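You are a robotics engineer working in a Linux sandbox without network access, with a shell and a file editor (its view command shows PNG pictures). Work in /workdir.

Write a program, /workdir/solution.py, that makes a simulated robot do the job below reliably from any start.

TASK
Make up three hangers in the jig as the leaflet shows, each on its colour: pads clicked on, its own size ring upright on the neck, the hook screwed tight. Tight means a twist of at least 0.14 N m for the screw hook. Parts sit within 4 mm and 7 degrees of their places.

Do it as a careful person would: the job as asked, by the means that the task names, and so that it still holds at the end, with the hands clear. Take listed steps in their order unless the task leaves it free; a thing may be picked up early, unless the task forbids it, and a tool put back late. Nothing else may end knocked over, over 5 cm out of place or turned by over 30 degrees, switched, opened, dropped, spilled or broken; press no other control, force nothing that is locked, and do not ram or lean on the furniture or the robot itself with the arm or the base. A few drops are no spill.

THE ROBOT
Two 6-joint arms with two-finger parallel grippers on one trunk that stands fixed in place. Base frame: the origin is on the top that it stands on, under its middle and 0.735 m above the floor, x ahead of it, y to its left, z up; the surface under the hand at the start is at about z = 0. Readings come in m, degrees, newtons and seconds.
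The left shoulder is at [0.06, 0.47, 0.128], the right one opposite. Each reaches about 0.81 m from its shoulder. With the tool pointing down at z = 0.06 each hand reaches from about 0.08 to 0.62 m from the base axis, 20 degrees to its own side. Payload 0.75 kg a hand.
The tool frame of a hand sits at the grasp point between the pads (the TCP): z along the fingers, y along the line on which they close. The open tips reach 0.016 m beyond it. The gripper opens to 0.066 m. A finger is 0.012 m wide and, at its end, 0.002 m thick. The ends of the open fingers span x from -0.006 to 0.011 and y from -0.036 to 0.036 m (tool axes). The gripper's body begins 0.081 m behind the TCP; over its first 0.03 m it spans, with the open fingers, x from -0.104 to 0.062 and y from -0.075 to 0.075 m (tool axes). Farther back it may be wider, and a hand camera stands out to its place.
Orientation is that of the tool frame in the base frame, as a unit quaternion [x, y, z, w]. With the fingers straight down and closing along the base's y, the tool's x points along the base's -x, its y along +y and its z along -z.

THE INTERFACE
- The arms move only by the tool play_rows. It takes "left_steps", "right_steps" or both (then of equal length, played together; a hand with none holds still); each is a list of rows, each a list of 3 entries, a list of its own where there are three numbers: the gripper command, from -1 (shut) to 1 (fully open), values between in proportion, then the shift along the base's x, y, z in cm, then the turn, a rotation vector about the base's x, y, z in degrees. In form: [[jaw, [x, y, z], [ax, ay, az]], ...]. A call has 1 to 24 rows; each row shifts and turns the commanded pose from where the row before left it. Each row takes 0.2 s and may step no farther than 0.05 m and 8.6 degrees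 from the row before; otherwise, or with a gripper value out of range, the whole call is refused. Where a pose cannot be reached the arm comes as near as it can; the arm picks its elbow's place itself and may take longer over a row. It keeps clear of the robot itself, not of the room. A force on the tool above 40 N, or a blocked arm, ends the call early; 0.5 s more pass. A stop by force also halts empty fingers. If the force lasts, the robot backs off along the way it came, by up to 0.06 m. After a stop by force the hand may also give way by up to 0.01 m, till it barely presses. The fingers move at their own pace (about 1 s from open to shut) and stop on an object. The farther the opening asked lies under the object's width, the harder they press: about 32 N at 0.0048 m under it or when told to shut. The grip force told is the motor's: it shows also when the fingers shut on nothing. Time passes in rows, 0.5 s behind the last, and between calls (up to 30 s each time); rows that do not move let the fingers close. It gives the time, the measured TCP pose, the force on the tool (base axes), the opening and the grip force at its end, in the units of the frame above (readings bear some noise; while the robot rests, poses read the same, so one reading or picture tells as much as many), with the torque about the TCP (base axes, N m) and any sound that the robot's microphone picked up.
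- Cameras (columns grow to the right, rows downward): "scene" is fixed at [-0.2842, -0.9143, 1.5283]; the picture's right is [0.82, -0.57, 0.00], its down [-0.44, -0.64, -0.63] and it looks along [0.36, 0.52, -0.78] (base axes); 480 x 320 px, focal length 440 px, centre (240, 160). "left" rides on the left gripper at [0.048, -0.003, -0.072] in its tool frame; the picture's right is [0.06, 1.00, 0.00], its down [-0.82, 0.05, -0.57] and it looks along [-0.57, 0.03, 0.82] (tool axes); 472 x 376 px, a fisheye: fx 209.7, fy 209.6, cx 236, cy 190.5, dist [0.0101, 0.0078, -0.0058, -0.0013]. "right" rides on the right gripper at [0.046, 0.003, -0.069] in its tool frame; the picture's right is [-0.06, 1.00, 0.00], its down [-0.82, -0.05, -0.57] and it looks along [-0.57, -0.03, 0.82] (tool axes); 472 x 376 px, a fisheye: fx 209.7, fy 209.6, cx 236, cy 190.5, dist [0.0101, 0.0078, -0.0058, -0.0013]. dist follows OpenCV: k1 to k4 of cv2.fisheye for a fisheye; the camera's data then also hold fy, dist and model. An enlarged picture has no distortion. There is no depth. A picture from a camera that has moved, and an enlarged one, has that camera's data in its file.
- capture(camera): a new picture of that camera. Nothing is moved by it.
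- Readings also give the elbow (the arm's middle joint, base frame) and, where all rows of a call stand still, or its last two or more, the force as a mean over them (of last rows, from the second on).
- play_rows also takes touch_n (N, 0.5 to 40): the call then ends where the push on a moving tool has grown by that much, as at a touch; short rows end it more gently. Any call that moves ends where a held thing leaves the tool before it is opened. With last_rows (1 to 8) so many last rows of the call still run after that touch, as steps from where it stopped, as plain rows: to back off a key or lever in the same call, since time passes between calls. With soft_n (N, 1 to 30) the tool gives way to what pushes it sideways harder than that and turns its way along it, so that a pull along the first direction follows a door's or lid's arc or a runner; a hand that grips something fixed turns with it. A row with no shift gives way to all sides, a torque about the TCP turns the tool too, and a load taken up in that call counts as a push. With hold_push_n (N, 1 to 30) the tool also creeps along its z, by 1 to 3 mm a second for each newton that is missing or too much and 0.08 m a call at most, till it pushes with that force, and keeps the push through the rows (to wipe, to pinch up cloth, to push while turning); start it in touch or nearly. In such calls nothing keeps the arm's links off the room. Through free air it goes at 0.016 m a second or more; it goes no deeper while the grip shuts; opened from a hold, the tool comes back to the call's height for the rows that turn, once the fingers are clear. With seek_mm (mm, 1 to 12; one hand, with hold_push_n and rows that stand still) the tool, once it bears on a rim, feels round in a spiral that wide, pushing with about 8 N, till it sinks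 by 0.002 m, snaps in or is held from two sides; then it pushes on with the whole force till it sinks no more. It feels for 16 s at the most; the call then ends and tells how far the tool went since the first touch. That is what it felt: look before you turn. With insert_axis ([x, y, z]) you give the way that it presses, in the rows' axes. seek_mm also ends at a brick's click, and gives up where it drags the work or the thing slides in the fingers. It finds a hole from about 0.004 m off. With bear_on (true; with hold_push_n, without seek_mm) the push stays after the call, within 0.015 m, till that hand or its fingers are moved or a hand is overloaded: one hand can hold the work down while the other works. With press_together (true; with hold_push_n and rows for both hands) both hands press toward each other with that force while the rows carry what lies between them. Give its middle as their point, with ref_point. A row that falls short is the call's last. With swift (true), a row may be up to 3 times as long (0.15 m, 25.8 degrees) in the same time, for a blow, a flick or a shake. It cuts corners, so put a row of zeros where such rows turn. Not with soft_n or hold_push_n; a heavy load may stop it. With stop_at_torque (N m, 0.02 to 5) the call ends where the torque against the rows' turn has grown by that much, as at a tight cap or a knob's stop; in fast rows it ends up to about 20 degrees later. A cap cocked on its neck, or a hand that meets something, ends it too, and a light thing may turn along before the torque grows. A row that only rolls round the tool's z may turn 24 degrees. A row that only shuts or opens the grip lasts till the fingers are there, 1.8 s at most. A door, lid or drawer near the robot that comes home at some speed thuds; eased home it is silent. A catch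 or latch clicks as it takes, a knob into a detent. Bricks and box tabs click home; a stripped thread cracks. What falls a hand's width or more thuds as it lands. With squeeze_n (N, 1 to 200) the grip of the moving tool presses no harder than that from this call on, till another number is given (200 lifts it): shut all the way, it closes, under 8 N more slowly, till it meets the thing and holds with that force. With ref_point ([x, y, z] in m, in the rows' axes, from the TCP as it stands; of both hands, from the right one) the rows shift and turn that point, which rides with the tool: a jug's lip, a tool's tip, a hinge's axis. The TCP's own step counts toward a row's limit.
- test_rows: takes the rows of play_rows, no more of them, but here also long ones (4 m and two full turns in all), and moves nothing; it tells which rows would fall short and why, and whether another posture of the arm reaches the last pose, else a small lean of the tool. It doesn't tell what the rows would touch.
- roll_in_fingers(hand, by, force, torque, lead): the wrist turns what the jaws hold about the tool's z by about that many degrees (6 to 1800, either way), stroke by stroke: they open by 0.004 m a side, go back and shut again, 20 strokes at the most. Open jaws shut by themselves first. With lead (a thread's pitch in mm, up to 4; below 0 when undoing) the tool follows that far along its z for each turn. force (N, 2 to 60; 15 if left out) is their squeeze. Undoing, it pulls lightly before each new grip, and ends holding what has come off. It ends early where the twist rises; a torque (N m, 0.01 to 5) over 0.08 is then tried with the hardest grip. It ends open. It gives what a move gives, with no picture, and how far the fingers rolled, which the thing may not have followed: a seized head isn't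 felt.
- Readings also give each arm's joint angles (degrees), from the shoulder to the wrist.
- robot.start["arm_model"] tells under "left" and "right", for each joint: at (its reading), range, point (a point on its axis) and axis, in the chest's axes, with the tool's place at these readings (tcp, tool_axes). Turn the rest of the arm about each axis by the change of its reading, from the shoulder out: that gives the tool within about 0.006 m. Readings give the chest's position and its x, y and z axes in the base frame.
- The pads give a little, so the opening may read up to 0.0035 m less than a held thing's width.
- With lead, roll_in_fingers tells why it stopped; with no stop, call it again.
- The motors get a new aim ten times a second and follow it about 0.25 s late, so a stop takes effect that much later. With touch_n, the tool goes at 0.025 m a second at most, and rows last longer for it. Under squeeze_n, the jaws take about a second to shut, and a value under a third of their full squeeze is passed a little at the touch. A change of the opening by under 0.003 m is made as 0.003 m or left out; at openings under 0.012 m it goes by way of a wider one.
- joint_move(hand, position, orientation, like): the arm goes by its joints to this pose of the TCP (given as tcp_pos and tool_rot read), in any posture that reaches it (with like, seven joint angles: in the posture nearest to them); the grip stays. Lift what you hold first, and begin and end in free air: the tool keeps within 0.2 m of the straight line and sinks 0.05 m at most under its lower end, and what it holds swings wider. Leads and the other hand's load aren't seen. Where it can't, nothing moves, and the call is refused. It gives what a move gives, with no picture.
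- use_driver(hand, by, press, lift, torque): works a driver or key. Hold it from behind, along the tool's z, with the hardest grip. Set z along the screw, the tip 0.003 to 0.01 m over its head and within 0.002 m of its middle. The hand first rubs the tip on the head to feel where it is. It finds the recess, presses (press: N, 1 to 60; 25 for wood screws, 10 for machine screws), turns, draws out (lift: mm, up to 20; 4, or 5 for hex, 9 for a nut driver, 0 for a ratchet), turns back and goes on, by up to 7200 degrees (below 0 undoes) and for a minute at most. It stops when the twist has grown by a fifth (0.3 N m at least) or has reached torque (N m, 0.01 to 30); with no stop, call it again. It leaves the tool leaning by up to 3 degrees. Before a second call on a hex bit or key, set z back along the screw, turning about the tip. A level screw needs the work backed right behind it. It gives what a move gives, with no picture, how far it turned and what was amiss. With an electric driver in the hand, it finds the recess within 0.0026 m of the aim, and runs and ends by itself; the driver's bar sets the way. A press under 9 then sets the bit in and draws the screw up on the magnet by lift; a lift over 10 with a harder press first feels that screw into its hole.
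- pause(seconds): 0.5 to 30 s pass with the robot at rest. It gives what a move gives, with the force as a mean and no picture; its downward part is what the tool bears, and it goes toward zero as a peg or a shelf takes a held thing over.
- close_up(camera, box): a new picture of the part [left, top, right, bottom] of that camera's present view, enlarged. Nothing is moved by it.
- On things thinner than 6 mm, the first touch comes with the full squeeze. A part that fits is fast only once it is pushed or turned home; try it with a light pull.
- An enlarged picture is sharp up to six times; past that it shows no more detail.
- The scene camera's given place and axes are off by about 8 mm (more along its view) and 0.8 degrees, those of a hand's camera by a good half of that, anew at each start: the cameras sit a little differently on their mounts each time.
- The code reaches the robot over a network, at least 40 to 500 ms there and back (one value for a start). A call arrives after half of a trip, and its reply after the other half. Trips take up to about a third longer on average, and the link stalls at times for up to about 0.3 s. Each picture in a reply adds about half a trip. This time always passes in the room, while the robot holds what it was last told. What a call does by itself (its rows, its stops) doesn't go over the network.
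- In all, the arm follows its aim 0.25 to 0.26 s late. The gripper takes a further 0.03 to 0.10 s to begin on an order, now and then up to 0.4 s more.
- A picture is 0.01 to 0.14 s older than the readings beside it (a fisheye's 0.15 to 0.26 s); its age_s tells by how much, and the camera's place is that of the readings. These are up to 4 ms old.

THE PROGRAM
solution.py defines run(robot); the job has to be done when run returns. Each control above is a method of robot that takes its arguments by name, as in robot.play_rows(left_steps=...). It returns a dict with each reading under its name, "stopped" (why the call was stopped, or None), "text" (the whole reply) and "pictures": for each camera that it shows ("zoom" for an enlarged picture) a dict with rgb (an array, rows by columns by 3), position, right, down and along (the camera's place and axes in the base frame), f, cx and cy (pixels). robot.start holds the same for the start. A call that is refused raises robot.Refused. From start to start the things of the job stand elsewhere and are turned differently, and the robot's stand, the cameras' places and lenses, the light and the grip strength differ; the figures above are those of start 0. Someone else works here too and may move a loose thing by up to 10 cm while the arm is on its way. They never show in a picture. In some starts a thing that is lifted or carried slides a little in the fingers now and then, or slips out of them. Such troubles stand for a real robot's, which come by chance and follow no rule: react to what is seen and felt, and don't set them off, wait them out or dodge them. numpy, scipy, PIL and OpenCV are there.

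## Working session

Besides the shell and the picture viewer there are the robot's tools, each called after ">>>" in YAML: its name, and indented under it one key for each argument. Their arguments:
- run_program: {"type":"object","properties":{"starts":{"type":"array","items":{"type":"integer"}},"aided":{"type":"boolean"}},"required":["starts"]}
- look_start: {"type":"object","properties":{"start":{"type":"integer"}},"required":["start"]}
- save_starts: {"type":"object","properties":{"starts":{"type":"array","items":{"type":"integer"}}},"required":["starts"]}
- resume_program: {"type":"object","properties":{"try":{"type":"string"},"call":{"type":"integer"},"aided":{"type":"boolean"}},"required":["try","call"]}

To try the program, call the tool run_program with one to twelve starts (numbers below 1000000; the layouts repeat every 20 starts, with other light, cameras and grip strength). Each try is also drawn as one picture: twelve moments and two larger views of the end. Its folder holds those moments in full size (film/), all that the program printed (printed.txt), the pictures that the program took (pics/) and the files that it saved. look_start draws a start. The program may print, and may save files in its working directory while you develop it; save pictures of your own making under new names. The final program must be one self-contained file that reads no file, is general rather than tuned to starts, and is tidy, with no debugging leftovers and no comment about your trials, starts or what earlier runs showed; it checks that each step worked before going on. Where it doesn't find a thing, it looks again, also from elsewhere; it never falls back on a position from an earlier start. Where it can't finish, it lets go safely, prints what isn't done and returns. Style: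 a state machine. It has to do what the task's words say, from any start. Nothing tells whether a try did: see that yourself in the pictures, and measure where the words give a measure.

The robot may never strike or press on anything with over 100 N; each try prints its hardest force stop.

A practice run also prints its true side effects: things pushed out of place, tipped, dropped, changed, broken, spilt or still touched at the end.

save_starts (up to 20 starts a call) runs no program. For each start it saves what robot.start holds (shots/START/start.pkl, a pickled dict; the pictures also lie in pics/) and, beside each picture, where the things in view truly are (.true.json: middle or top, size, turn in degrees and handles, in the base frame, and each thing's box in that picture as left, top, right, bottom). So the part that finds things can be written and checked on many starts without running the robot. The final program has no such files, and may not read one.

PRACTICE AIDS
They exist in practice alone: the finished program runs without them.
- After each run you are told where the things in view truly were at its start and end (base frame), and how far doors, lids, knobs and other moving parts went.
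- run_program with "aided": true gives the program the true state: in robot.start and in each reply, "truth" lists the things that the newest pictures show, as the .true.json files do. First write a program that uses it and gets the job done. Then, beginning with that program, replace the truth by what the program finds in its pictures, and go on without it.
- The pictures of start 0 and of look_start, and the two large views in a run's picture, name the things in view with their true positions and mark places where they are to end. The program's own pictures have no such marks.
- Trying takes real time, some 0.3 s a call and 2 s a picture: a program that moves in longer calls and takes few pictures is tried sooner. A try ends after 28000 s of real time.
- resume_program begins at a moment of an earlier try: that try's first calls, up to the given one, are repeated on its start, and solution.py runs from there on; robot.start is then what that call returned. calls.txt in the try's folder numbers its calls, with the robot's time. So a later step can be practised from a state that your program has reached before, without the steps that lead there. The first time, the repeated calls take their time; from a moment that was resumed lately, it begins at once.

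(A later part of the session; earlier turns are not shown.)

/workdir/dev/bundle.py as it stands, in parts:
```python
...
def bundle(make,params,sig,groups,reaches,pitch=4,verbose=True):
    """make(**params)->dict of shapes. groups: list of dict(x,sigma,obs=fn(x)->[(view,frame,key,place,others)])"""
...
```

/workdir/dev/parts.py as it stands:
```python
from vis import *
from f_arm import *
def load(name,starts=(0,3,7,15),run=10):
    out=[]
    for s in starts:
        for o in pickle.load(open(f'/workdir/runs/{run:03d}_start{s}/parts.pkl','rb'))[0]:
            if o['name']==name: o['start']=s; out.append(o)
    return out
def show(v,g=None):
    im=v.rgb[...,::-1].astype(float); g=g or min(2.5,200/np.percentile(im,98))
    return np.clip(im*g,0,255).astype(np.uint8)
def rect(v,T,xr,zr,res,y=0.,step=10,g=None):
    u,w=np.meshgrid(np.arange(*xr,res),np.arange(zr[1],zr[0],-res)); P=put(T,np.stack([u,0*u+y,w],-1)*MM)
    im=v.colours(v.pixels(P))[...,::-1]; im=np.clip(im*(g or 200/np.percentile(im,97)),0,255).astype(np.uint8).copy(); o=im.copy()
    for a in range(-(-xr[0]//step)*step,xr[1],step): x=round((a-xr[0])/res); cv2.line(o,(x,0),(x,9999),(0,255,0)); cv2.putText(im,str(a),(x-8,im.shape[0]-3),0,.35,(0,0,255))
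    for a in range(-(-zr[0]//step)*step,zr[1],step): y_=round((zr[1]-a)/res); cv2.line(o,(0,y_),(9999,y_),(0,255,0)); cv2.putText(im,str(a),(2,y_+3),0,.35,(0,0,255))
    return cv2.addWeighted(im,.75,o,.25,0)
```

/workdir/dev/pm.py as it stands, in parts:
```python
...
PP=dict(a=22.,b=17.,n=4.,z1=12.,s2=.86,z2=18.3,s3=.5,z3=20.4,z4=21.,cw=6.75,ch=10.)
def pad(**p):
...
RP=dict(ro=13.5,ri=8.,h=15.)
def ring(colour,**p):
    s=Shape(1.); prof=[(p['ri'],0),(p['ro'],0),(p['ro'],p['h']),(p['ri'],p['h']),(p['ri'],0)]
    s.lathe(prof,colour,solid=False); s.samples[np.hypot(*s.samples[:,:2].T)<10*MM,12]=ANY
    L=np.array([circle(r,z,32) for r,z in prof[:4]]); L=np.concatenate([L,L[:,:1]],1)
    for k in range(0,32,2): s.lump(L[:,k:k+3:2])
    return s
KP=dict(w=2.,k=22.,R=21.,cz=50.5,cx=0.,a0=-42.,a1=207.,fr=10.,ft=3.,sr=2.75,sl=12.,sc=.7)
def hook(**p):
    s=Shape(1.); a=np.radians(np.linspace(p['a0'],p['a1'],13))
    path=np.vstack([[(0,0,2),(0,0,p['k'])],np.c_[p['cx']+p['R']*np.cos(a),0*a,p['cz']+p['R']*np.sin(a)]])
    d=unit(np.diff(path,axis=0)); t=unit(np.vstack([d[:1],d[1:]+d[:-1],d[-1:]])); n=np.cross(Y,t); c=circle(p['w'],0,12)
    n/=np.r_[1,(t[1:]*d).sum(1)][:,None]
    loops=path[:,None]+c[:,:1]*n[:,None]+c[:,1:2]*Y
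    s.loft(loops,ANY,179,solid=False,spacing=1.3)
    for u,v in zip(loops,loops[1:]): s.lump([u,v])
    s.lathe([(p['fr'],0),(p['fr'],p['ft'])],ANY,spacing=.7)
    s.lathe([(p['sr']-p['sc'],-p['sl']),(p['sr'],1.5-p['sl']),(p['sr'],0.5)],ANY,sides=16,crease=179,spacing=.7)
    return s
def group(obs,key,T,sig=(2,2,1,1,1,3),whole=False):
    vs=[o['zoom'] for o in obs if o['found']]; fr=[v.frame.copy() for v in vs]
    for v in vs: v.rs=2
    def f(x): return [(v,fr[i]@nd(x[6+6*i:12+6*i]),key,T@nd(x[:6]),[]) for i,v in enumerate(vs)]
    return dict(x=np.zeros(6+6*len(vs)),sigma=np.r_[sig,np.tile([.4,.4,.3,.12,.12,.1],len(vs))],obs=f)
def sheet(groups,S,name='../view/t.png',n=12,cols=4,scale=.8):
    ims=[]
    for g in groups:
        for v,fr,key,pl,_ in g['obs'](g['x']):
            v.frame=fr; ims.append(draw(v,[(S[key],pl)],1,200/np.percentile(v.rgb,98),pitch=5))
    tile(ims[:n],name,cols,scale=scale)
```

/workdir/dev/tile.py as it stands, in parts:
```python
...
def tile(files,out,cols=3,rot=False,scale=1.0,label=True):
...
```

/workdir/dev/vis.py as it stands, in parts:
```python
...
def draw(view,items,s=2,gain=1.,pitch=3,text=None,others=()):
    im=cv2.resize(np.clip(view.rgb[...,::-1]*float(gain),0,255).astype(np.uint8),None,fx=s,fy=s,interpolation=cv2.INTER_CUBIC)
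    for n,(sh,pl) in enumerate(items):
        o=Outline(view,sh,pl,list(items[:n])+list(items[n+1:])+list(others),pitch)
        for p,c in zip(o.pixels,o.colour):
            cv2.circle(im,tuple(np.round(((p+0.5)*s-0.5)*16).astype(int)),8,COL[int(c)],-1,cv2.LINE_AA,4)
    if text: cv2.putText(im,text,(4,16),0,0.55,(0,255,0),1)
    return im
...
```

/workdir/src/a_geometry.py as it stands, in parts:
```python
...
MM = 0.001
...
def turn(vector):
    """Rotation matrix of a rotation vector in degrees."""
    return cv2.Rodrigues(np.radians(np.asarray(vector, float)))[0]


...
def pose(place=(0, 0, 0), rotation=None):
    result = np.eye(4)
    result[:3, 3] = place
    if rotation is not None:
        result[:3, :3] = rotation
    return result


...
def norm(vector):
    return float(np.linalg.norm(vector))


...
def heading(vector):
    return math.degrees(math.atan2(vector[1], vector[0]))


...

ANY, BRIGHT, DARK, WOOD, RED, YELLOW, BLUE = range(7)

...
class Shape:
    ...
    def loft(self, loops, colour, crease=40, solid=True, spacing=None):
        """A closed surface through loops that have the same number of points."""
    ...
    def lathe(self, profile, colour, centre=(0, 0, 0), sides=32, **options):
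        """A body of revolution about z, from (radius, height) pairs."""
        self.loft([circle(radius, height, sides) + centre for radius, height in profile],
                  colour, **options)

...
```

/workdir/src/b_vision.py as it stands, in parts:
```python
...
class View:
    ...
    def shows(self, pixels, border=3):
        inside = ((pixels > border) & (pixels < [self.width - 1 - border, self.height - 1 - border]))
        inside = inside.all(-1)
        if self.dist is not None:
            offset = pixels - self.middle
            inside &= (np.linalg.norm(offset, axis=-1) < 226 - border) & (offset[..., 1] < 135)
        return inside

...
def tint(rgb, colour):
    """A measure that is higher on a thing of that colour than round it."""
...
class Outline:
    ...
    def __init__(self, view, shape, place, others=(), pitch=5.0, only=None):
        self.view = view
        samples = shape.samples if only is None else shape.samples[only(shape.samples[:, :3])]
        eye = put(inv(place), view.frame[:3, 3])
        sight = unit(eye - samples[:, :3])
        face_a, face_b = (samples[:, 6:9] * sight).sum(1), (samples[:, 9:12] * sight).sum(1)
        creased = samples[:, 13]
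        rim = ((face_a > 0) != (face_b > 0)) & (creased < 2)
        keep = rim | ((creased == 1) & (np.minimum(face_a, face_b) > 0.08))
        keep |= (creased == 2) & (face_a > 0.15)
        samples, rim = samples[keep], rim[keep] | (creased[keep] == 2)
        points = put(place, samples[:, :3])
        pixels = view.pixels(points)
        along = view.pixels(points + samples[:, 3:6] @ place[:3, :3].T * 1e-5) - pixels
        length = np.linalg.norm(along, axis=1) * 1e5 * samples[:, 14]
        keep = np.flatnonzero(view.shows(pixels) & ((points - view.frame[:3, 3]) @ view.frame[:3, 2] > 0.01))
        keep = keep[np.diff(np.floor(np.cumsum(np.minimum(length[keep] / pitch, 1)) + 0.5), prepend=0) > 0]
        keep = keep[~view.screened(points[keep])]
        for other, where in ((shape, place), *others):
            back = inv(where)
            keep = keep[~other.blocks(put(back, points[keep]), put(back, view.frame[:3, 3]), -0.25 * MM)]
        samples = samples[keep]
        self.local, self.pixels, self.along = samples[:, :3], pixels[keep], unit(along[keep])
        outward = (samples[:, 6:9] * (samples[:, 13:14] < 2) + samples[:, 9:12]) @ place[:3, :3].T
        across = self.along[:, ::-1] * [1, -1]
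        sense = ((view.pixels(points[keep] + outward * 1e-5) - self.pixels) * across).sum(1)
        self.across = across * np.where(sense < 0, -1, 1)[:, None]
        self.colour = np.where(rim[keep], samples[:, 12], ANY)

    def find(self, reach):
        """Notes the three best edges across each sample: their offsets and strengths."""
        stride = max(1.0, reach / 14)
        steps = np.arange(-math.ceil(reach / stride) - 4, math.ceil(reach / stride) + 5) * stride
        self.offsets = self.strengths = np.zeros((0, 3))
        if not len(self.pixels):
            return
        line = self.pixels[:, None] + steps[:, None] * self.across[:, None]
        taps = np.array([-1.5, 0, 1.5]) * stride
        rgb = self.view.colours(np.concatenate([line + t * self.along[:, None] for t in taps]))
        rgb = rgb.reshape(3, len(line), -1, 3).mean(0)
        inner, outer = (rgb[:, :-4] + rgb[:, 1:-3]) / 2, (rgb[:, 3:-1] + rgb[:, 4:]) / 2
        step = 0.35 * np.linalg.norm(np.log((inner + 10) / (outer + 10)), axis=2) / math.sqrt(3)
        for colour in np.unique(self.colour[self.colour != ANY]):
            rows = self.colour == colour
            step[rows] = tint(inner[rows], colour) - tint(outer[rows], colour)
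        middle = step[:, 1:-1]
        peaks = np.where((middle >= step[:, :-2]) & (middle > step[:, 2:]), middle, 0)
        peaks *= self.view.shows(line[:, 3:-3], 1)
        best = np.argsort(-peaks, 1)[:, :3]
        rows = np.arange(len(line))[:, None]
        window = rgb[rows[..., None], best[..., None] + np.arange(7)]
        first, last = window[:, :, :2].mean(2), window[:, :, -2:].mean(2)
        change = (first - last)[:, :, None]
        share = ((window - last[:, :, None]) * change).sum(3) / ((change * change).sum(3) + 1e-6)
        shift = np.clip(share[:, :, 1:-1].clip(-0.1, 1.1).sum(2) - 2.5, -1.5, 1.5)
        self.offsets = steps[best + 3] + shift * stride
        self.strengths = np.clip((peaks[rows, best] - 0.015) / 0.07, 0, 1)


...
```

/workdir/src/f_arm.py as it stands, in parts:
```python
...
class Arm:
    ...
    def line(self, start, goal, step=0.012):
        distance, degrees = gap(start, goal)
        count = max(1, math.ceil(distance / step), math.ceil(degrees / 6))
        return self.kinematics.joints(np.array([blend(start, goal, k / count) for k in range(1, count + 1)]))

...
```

View /workdir/view/t.png

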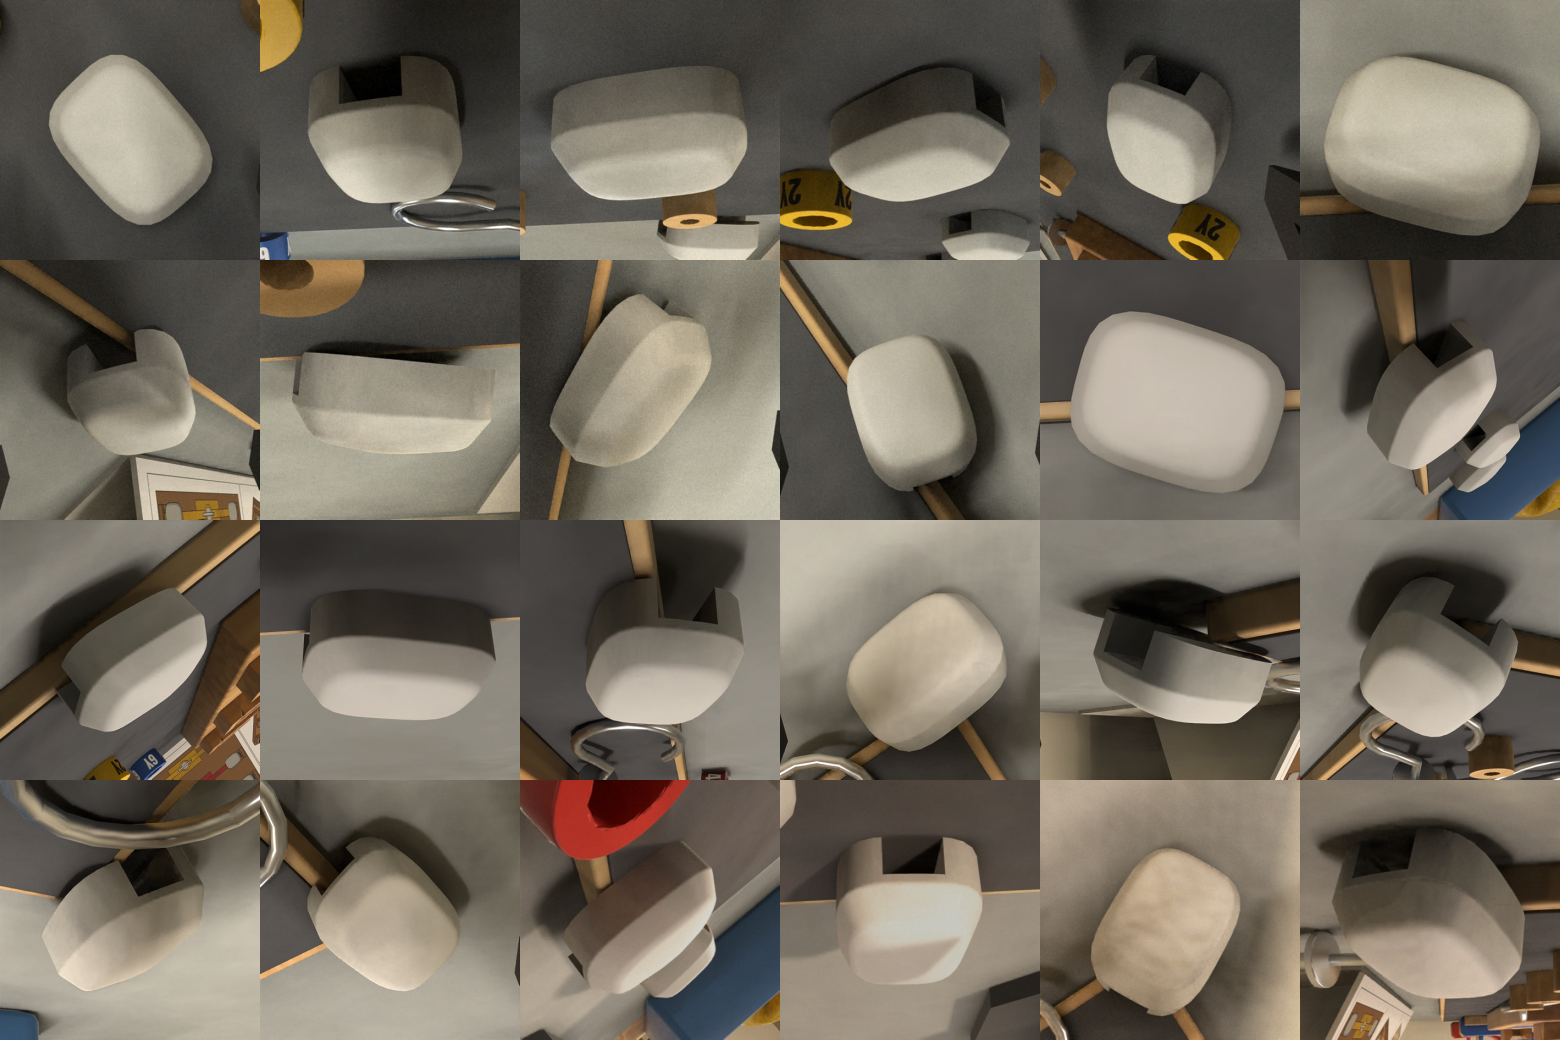

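View /workdir/view/leaf.png

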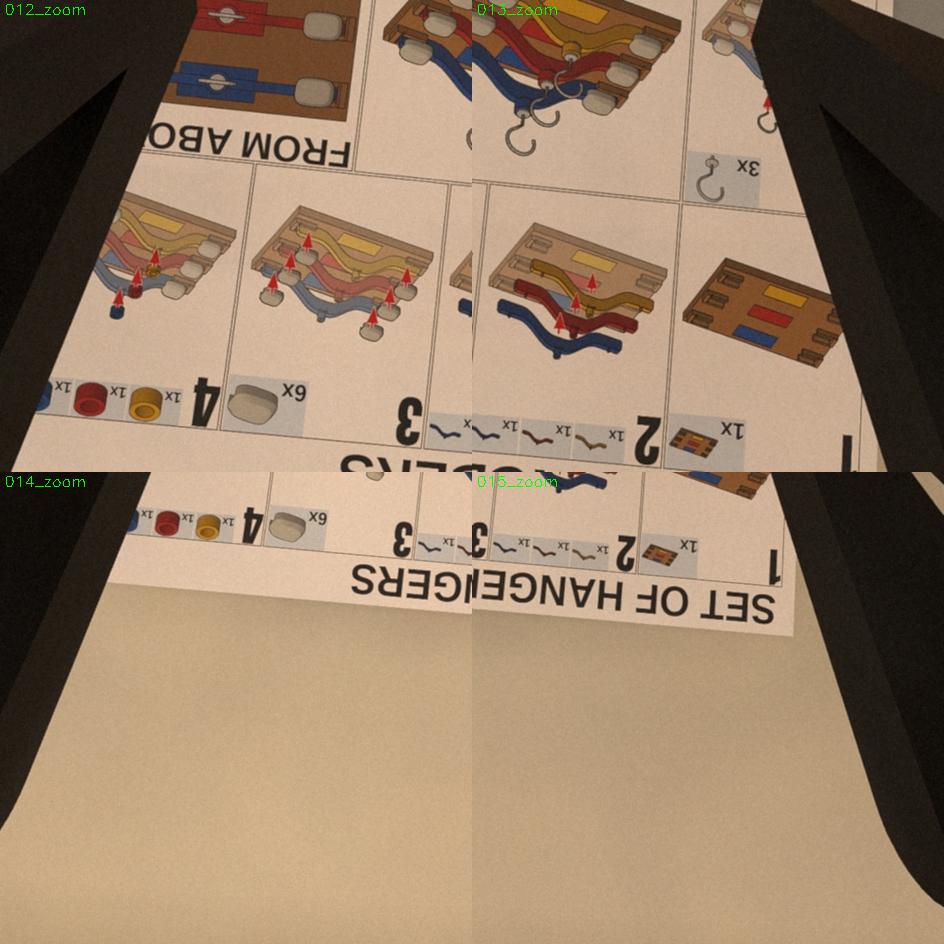

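```bash
cd /workdir/dev && cat > t18.py <<'E'
from pm import *
groups=[]
for s in (0,15):
    O=[o for o in load('pad',(s,)) if o['t']['tilt']==0]; t=O[0]['t']; c=O[0]['c']
    groups.append(group(O,'h',pose((*c[:2],.011),turn(Z*t['yaw'])),(1,1,.1,.1,.1,1.5)))
mk=lambda **p:{'h':pad(**p)}
P=bundle(mk,PP,dict(a=1,b=1,n=1,z1=2,s2=.05,z2=1,z3=1,z4=.3,cw=1,ch=1),groups,[6,4,3,2,2,1.5])
print([np.round(g['x'][:6],2) for g in groups],[g['share'] for g in groups])
sheet(groups,mk(**P),cols=4,n=8)
E
python3 t18.py
```

```text
reach 6 n 1069 share 0.79 rms 0.63
reach 4 n 1041 share 0.85 rms 0.56
reach 3 n 1048 share 0.84 rms 0.55
reach 2 n 1046 share 0.84 rms 0.54
reach 2 n 1045 share 0.84 rms 0.55
reach 1.5 n 1044 share 0.83 rms 0.54
a=22.68(0.03), b=16.80(0.03), n=3.49(0.02), z1=11.47(0.08), s2=0.80(0.00), z2=17.93(0.05), z3=19.94(0.05), z4=20.94(0.08), cw=6.49(0.02), ch=10.30(0.04)
[array([ 0.04, -0.06,  0.11,  0.07, -0.04, -0.4 ]), array([ 0.15,  0.26,  0.12,  0.01,  0.04, -0.09])] [np.float64(0.8814814814814815), np.float64(0.7777777777777778)]
```

View /workdir/view/t.png

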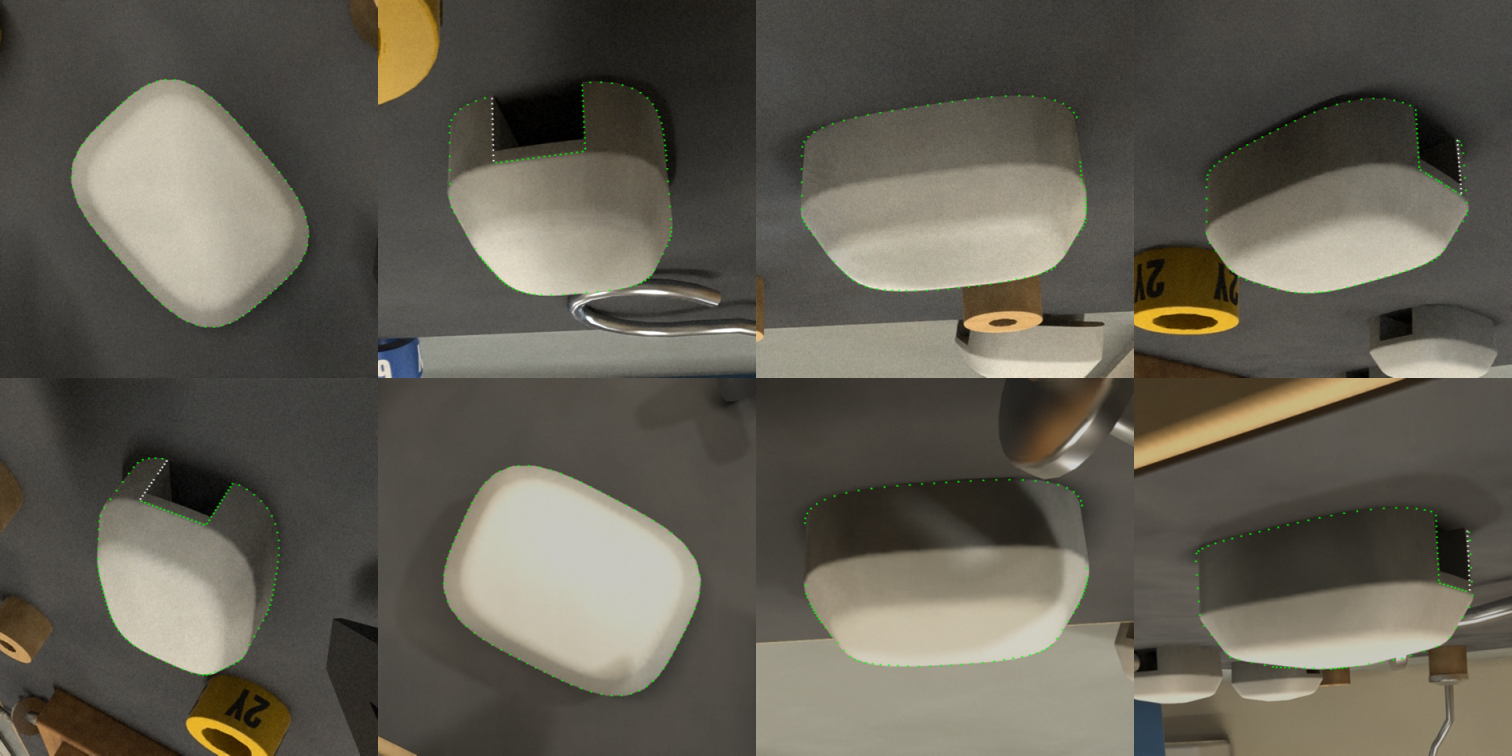

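```bash
cd /workdir/dev && cat > t19.py <<'E'
from pm import *
groups=[]
for s in (0,3,7):
    O=[o for o in load('ring',(s,)) if o['t']['tilt']==0]; t=O[0]['t']; c=O[0]['c']
    groups.append(group(O,'h',pose((*c[:2],.011),turn(Z*t['yaw'])),(1,1,.1,.1,.1,.1)))
    groups[-1]['col']=YELLOW if 'yellow' in t['name'] else BLUE
    g=groups[-1]; g['obs']=(lambda f,k:lambda x:[(v,fr,k,pl,o) for v,fr,_,pl,o in f(x)])(g['obs'],g['col'])
mk=lambda **p:{c:ring(c,**p) for c in (YELLOW,BLUE)}
P=bundle(mk,RP,dict(ro=1,ri=1,h=1),groups,[6,4,3,2,2,1.5])
print([np.round(g['x'][:6],2) for g in groups],[g['share'] for g in groups])
sheet(groups,mk(**P),cols=5,n=10,scale=.66)
O=load('hook')
tile([show(o['zoom']) for o in O][:40],'../view/t1.png',8,scale=.42)
E
python3 t19.py
```

```text
reach 6 n 3326 share 0.85 rms 0.56
reach 4 n 3335 share 0.86 rms 0.54
reach 3 n 3335 share 0.85 rms 0.54
reach 2 n 3334 share 0.86 rms 0.53
reach 2 n 3334 share 0.85 rms 0.54
reach 1.5 n 3334 share 0.85 rms 0.53
ro=13.48(0.01), ri=8.10(0.01), h=14.62(0.01)
[array([ 0.18,  0.17,  0.  , -0.01, -0.03, -0.  ]), array([ 0.17, -0.08,  0.04,  0.08, -0.03, -0.01]), array([ 0.06,  0.01,  0.01,  0.02, -0.  , -0.  ])] [np.float64(0.9281221922731356), np.float64(0.7522441651705566), np.float64(0.8825654923215899)]
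```

View /workdir/view/t.png

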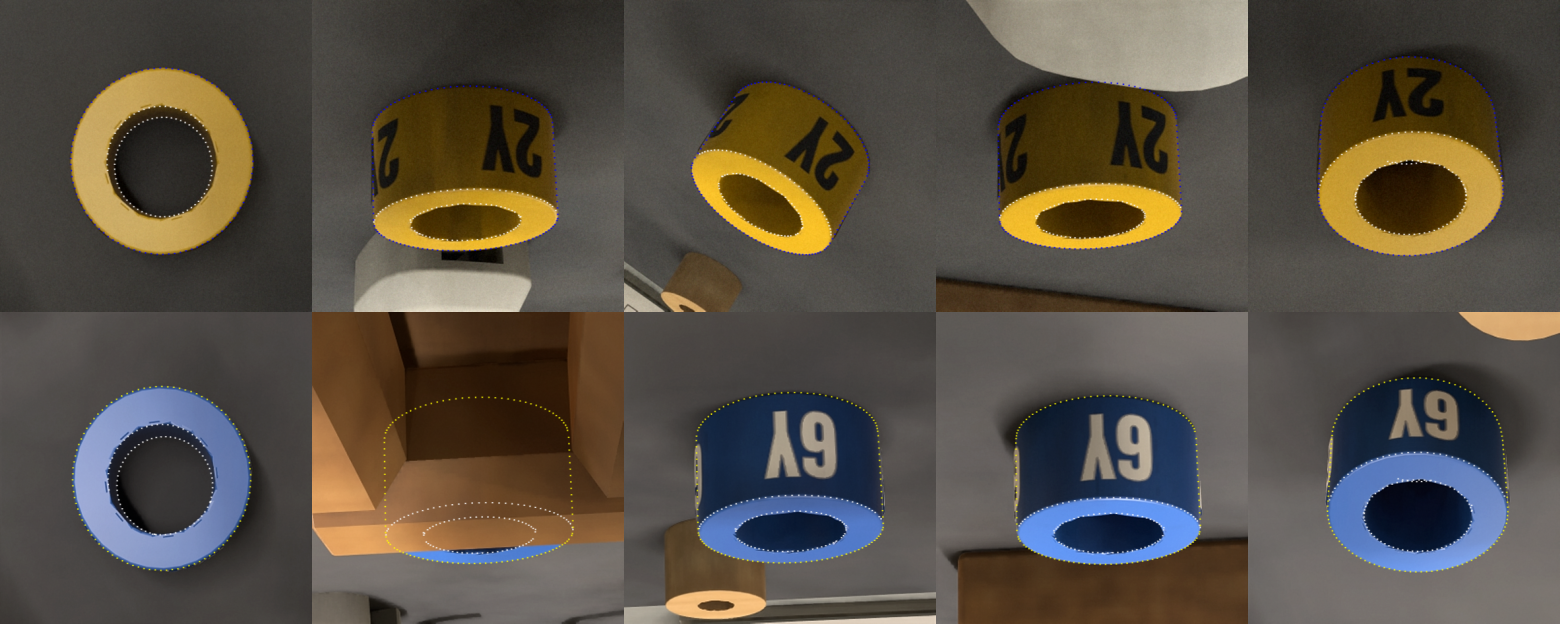

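View /workdir/view/t1.png

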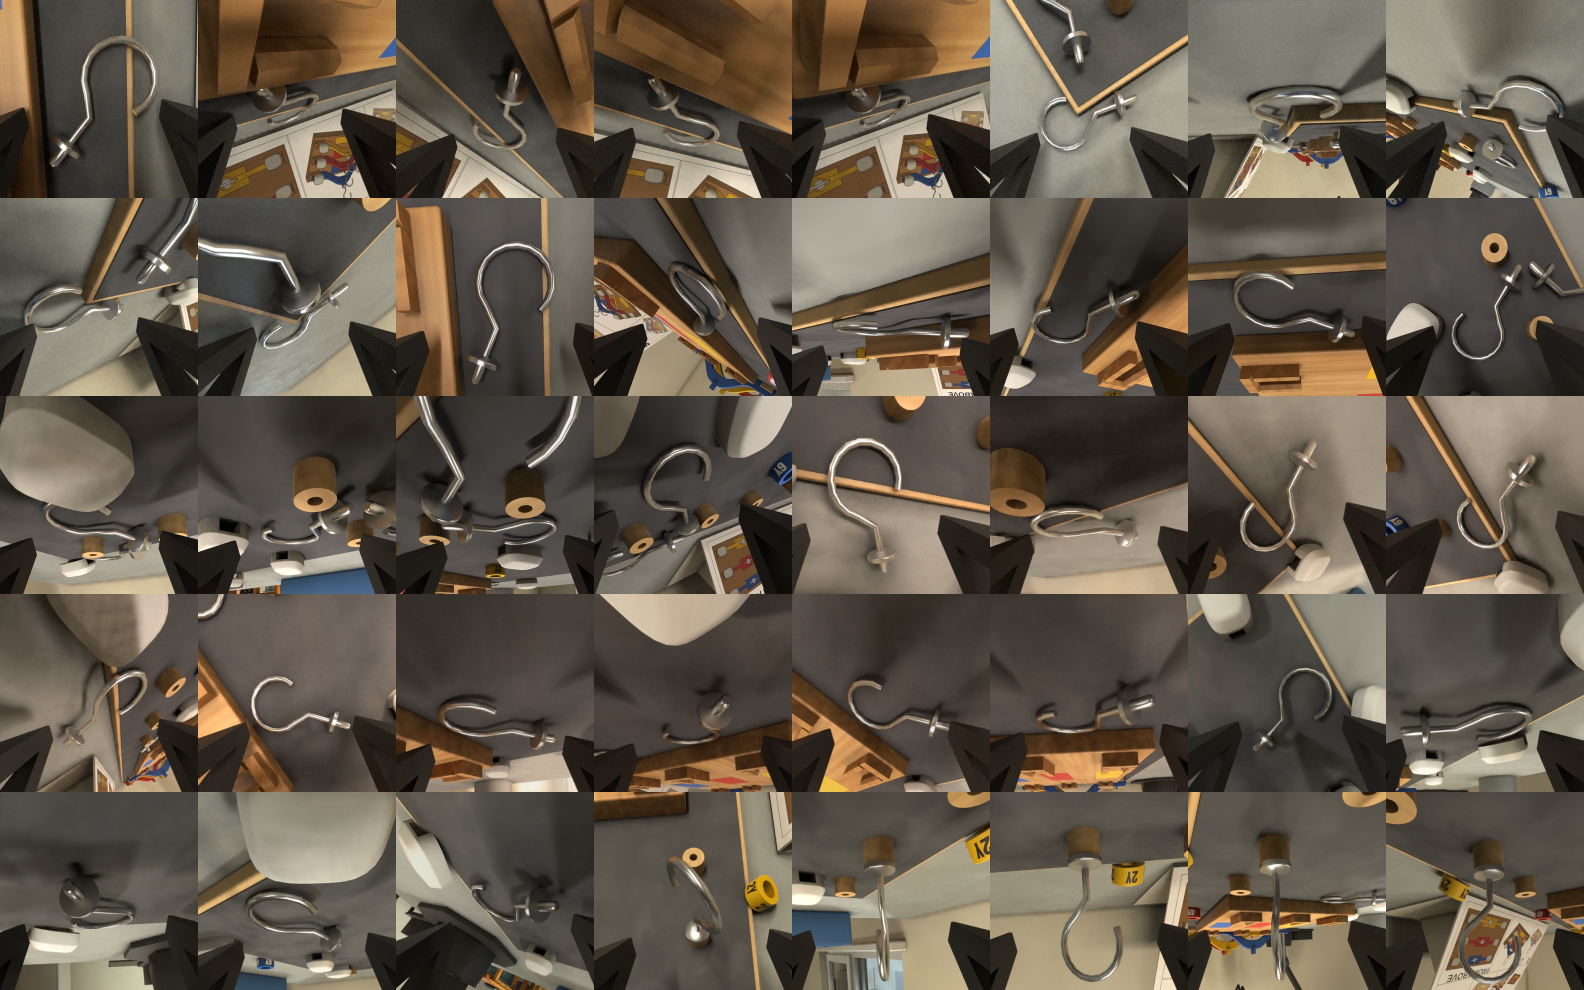

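```bash
cd /workdir/dev && cat > t20.py <<'E'
from pm import *
H=hook(**KP); groups=[]
O=load('hook')
for i in (0,10,15,25,30,35):
    obs=O[i:i+5]; t=obs[0]['t']; c=obs[0]['c']; best=None
    if i==35: obs=obs[1:]
    v=obs[0]['zoom'] if i!=35 else obs[1]['zoom']
    cands=[pose(c,turn(Z*(t['yaw']+k))@(turn(X*s*96) if t['tilt'] else np.eye(3)))@pose((0,0,-.031)) for k in range(0,360,10 if t['tilt'] else 90) for s in (1,-1)]
    cands=[T for T in cands if T[2,3]>c[2]-1e-4 or not t['tilt']]
    for T in cands:
        f=Fit([v],[(H,pose((0,0,-.031)))],T@pose((0,0,.031)),np.array([.003,.001,.003,1,6,1]),(20,10,5,3))
        if best is None or f.share>best.share: best=f
    T=best.pivot@pose((0,0,-.031)); print(i,t['yaw'],best.share,heading(T[:3,0]),heading(T[:3,2]),T[:3,3]*1e3)
    groups.append(group(obs,'h',T,(2,2,2,2,2,4)))
mk=lambda **p:{'h':hook(**p)}
P=bundle(mk,KP,dict(w=.3,k=2,R=1,cz=2,cx=1,a0=8,a1=8,fr=.5,ft=1,sr=.5,sl=1),groups,[8,6,4,3,2,2,1.5])
print([np.round(g['x'][:6],2) for g in groups],[g['share'] for g in groups])
ims=[]
for g in groups:
    for v,fr,key,pl,_ in g['obs'](g['x'])[:2]:
        v.frame=fr; ims.append(draw(v,[(mk(**P)['h'],pl)],1,200/np.percentile(v.rgb,98),pitch=7))
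tile(ims,'../view/t.png',4,scale=.85)
E
python3 t20.py
```

```text
0 138.0 0.6577181208053692 139.20182490101934 49.10350026289033 [ 124.26 -114.76   20.85]
10 -25.0 0.737410071942446 -26.179439964062116 -116.25908961797755 [-122.76  -74.86   18.62]
15 -65.0 0.784688995215311 -64.16319939922273 -154.08105927972352 [ 114.71 -307.48   18.77]
25 131.0 0.7301587301587301 129.151504130666 39.385962429408664 [ -79.99 -215.42   20.24]
30 -75.0 0.7038834951456311 -75.96080700395494 -165.99347393924563 [ -85.74 -306.3    20.97]
35 -55.0 0.8185185185185185 -55.7603425419712 -177.95147510941072 [ 116.36 -282.73   24.47]
reach 8 n 7139 share 0.54 rms 0.97
reach 6 n 7022 share 0.58 rms 0.73
reach 4 n 6978 share 0.65 rms 0.72
reach 3 n 6981 share 0.67 rms 0.72
reach 2 n 6996 share 0.69 rms 0.70
reach 2 n 6996 share 0.69 rms 0.69
reach 1.5 n 7003 share 0.69 rms 0.69
w=1.35(0.01), k=22.07(0.07), R=20.99(0.02), cz=50.05(0.05), cx=0.07(0.07), a0=-42.15(0.49), a1=206.66(0.21), fr=9.98(0.02), ft=2.84(0.03), sr=2.31(0.02), sl=12.23(0.06)
[array([-0.07, -0.55,  0.07,  0.36,  0.11,  5.61]), array([-0.25,  2.6 ,  0.1 ,  1.77,  0.31, -3.26]), array([-0.03,  2.67,  0.27,  1.88, -1.46, -0.68]), array([ 0.74,  1.36,  0.49, -0.59,  0.45, -1.3 ]), array([-0.51,  0.29,  0.24,  0.2 , -0.19, -1.83]), array([-0.42, -0.33,  0.19, -0.4 ,  1.14, -1.29])] [np.float64(0.6503115264797508), np.float64(0.6722054380664653), np.float64(0.69751166407465), np.float64(0.725925925925926), np.float64(0.8108108108108109), np.float64(0.6374216651745748)]
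```

View /workdir/view/t.png

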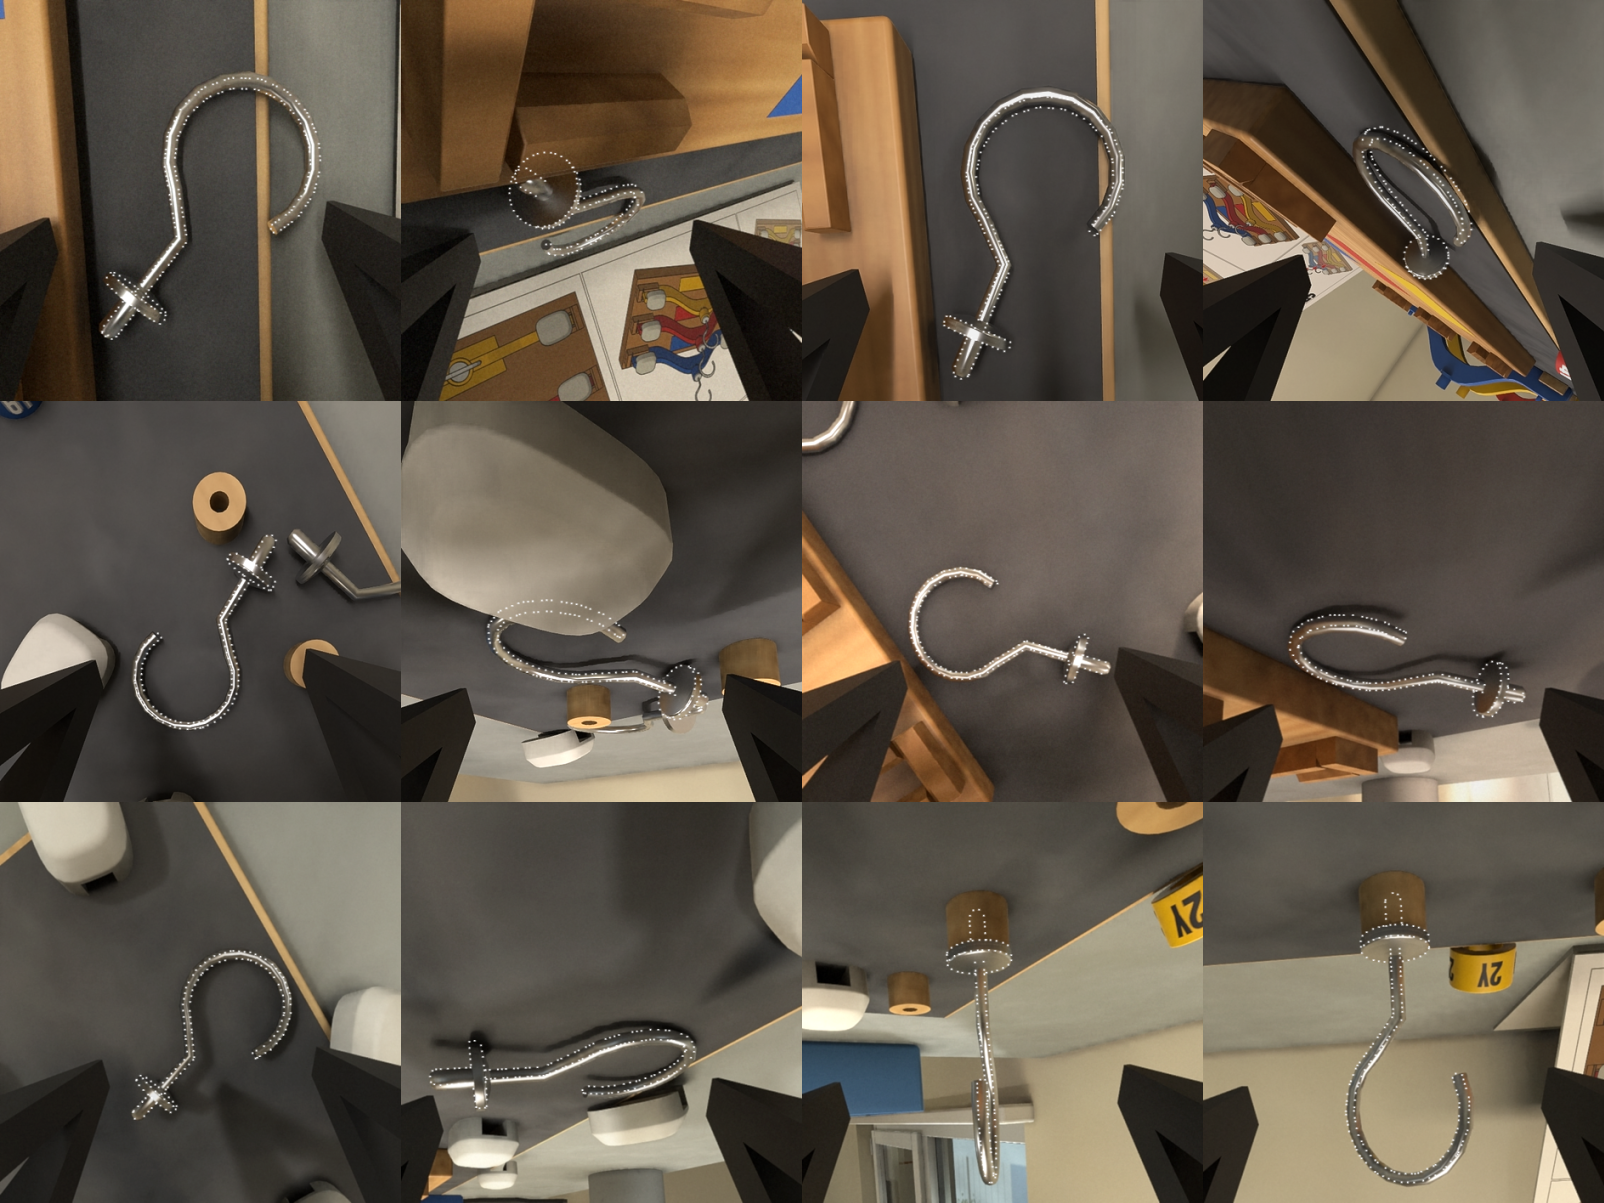

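```bash
cd /workdir/dev && python3 -c "
from pm import *
O=load('hook')
a=[show(O[0]['zoom'])[260:420,90:250],show(O[10]['zoom'])[300:460,130:290],show(O[20]['zoom'])[300:460,130:290],show(O[30]['zoom'])[260:420,110:270],show(O[31]['zoom'])[230:390,10:170],show(O[9]['zoom'])[120:340,160:380][::1,::1]]
a=[cv2.resize(x,(480,480),interpolation=cv2.INTER_CUBIC) for x in a]
tile(a,'../view/t.png',3)
"
```

```text
(no output)
```

View /workdir/view/t.png

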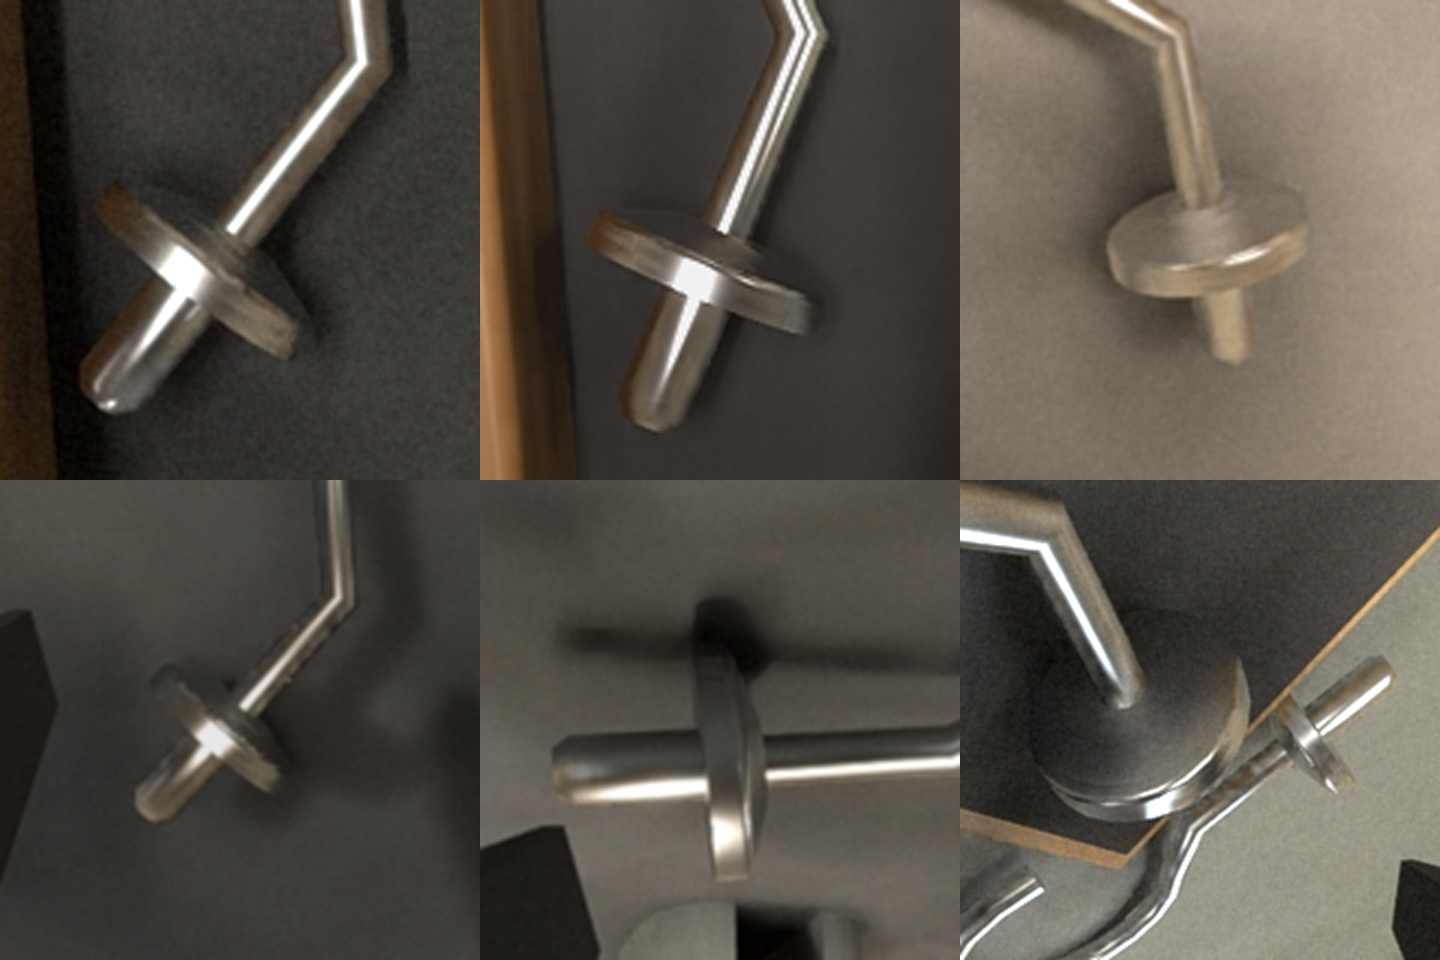

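```bash
cd /workdir && python3 - <<'E'
import re
s=open('src/a_geometry.py').read()
s=s.replace("ANY, BRIGHT, DARK, WOOD, RED, YELLOW, BLUE = range(7)","ANY, BRIGHT, DARK, WOOD, RED, YELLOW, BLUE, METAL = range(8)")
open('src/a_geometry.py','w').write(s)
s=open('src/b_vision.py').read()
s=s.replace("""        steps = np.arange(-math.ceil(reach / stride) - 4, math.ceil(reach / stride) + 5) * stride
""","""        count = math.ceil(reach / stride) + 4
        steps = np.arange(-count, count + 1 + self.calm) * stride
""")
s=s.replace("""            rows = self.colour == colour
            step[rows] = tint(inner[rows], colour) - tint(outer[rows], colour)
        middle = step[:, 1:-1]
        peaks = np.where((middle >= step[:, :-2]) & (middle > step[:, 2:]), middle, 0)
        peaks *= self.view.shows(line[:, 3:-3], 1)
""","""            rows = self.colour == colour
            if colour != METAL:
                step[rows] = tint(inner[rows], colour) - tint(outer[rows], colour)
        middle = step[:, 1:-1]
        peaks = np.where((middle >= step[:, :-2]) & (middle > step[:, 2:]), middle, 0)
        if self.calm:
            # Polished metal has strong edges within it; its rim is the one with none farther out.
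            beyond = np.max([np.roll(middle, -k, 1) for k in range(3, self.calm + 1)], 0)
            rims = 0.015 + 0.1 * (peaks / (peaks + 0.03) - beyond / (beyond + 0.03) - 0.1)
            peaks = np.where((self.colour == METAL)[:, None], rims, peaks)
            peaks[:, -self.calm:] = 0
        peaks *= self.view.shows(line[:, 3:-3], 1)
""")
s=s.replace("""        self.offsets = self.strengths = np.zeros((0, 3))
        if not len(self.pixels):
            return
""","""        self.offsets = self.strengths = np.zeros((0, 3))
        if not len(self.pixels):
            return
""")
s=s.replace("""        self.colour = np.where(rim[keep], samples[:, 12], ANY)
""","""        self.colour = np.where(rim[keep], samples[:, 12], ANY)
        scale = view.focal[0] * MM / norm(eye)
        self.calm = int(np.clip(2.2 * scale + 2, 4, 14)) if METAL in self.colour else 0
""")
open('src/b_vision.py','w').write(s)
s=open('dev/pm.py').read()
s=s.replace("s.loft(loops,ANY,179,solid=False,spacing=1.3)","s.loft(loops,METAL,179,solid=False,spacing=1.3)")
s=s.replace("s.lathe([(p['fr'],0),(p['fr'],p['ft'])],ANY,spacing=.7)","s.lathe([(p['fr'],0),(p['fr'],p['ft']),(3,p['fd'])],METAL,spacing=.7)")
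s=s.replace("(p['sr'],0.5)],ANY,","(p['sr'],0.5)],METAL,").replace("w=2.,k=22.","fd=4.7,w=2.1,k=22.").replace("sr=2.75,sl=12.,sc=.7","sr=3.,sl=12.,sc=1.").replace("cz=50.5","cz=50.")
open('dev/pm.py','w').write(s)
s=open('dev/vis.py').read()
s=s.replace("COL={","COL={METAL:(0,255,0),")
open('dev/vis.py','w').write(s)
E
cd dev && sed -i 's/ft=1,sr/ft=1,fd=1,sr/' t20.py && python3 t20.py
```

```text
0 138.0 0.21768707482993196 -40.48284839564985 49.62808480827599 [ 124.03 -114.85   20.12]
10 -25.0 0.4523809523809524 -25.605311453443065 -115.65227284771599 [-123.23  -75.26   20.83]
15 -65.0 0.36538461538461536 -63.95808773473987 -153.9749378764755 [ 114.08 -307.32   20.82]
25 131.0 0.5 130.3608683160386 40.41682734655273 [ -79.71 -214.9    20.41]
30 -75.0 0.5317073170731708 -75.45425988960858 -165.64409806218853 [ -85.96 -306.25   21.12]
35 -55.0 0.7527675276752768 -55.26223496138384 176.31423155719028 [ 115.26 -282.72   24.88]
reach 8 n 7145 share 0.39 rms 0.76
reach 6 n 7020 share 0.42 rms 0.58
reach 4 n 7092 share 0.42 rms 0.57
reach 3 n 7082 share 0.43 rms 0.57
reach 2 n 7080 share 0.42 rms 0.56
reach 2 n 7077 share 0.42 rms 0.56
reach 1.5 n 7071 share 0.42 rms 0.56
w=2.07(0.01), k=22.09(0.09), R=21.04(0.02), cz=49.96(0.06), cx=-0.08(0.08), a0=-37.58(0.60), a1=205.61(0.19), fr=9.95(0.02), ft=2.91(0.03), fd=5.10(0.09), sr=2.94(0.02), sl=12.04(0.06)
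[array([-0.02, -0.48, -0.06, -0.13,  0.68,  7.86]), array([ 0.04,  0.37, -0.07,  0.23,  0.29, -1.8 ]), array([ 0.62,  0.22,  0.07,  0.41, -1.56, -1.89]), array([ 0.03,  0.66, -0.31,  1.23,  0.12, -2.54]), array([-0.34,  0.15, -0.15,  0.62,  0.17, -0.66]), array([-0.01, -0.21,  0.04, -0.12,  0.25,  0.36])] [np.float64(0.32860520094562645), np.float64(0.40416047548291234), np.float64(0.3883720930232558), np.float64(0.4228295819935691), np.float64(0.4510050251256281), np.float64(0.5746003552397868)]
```

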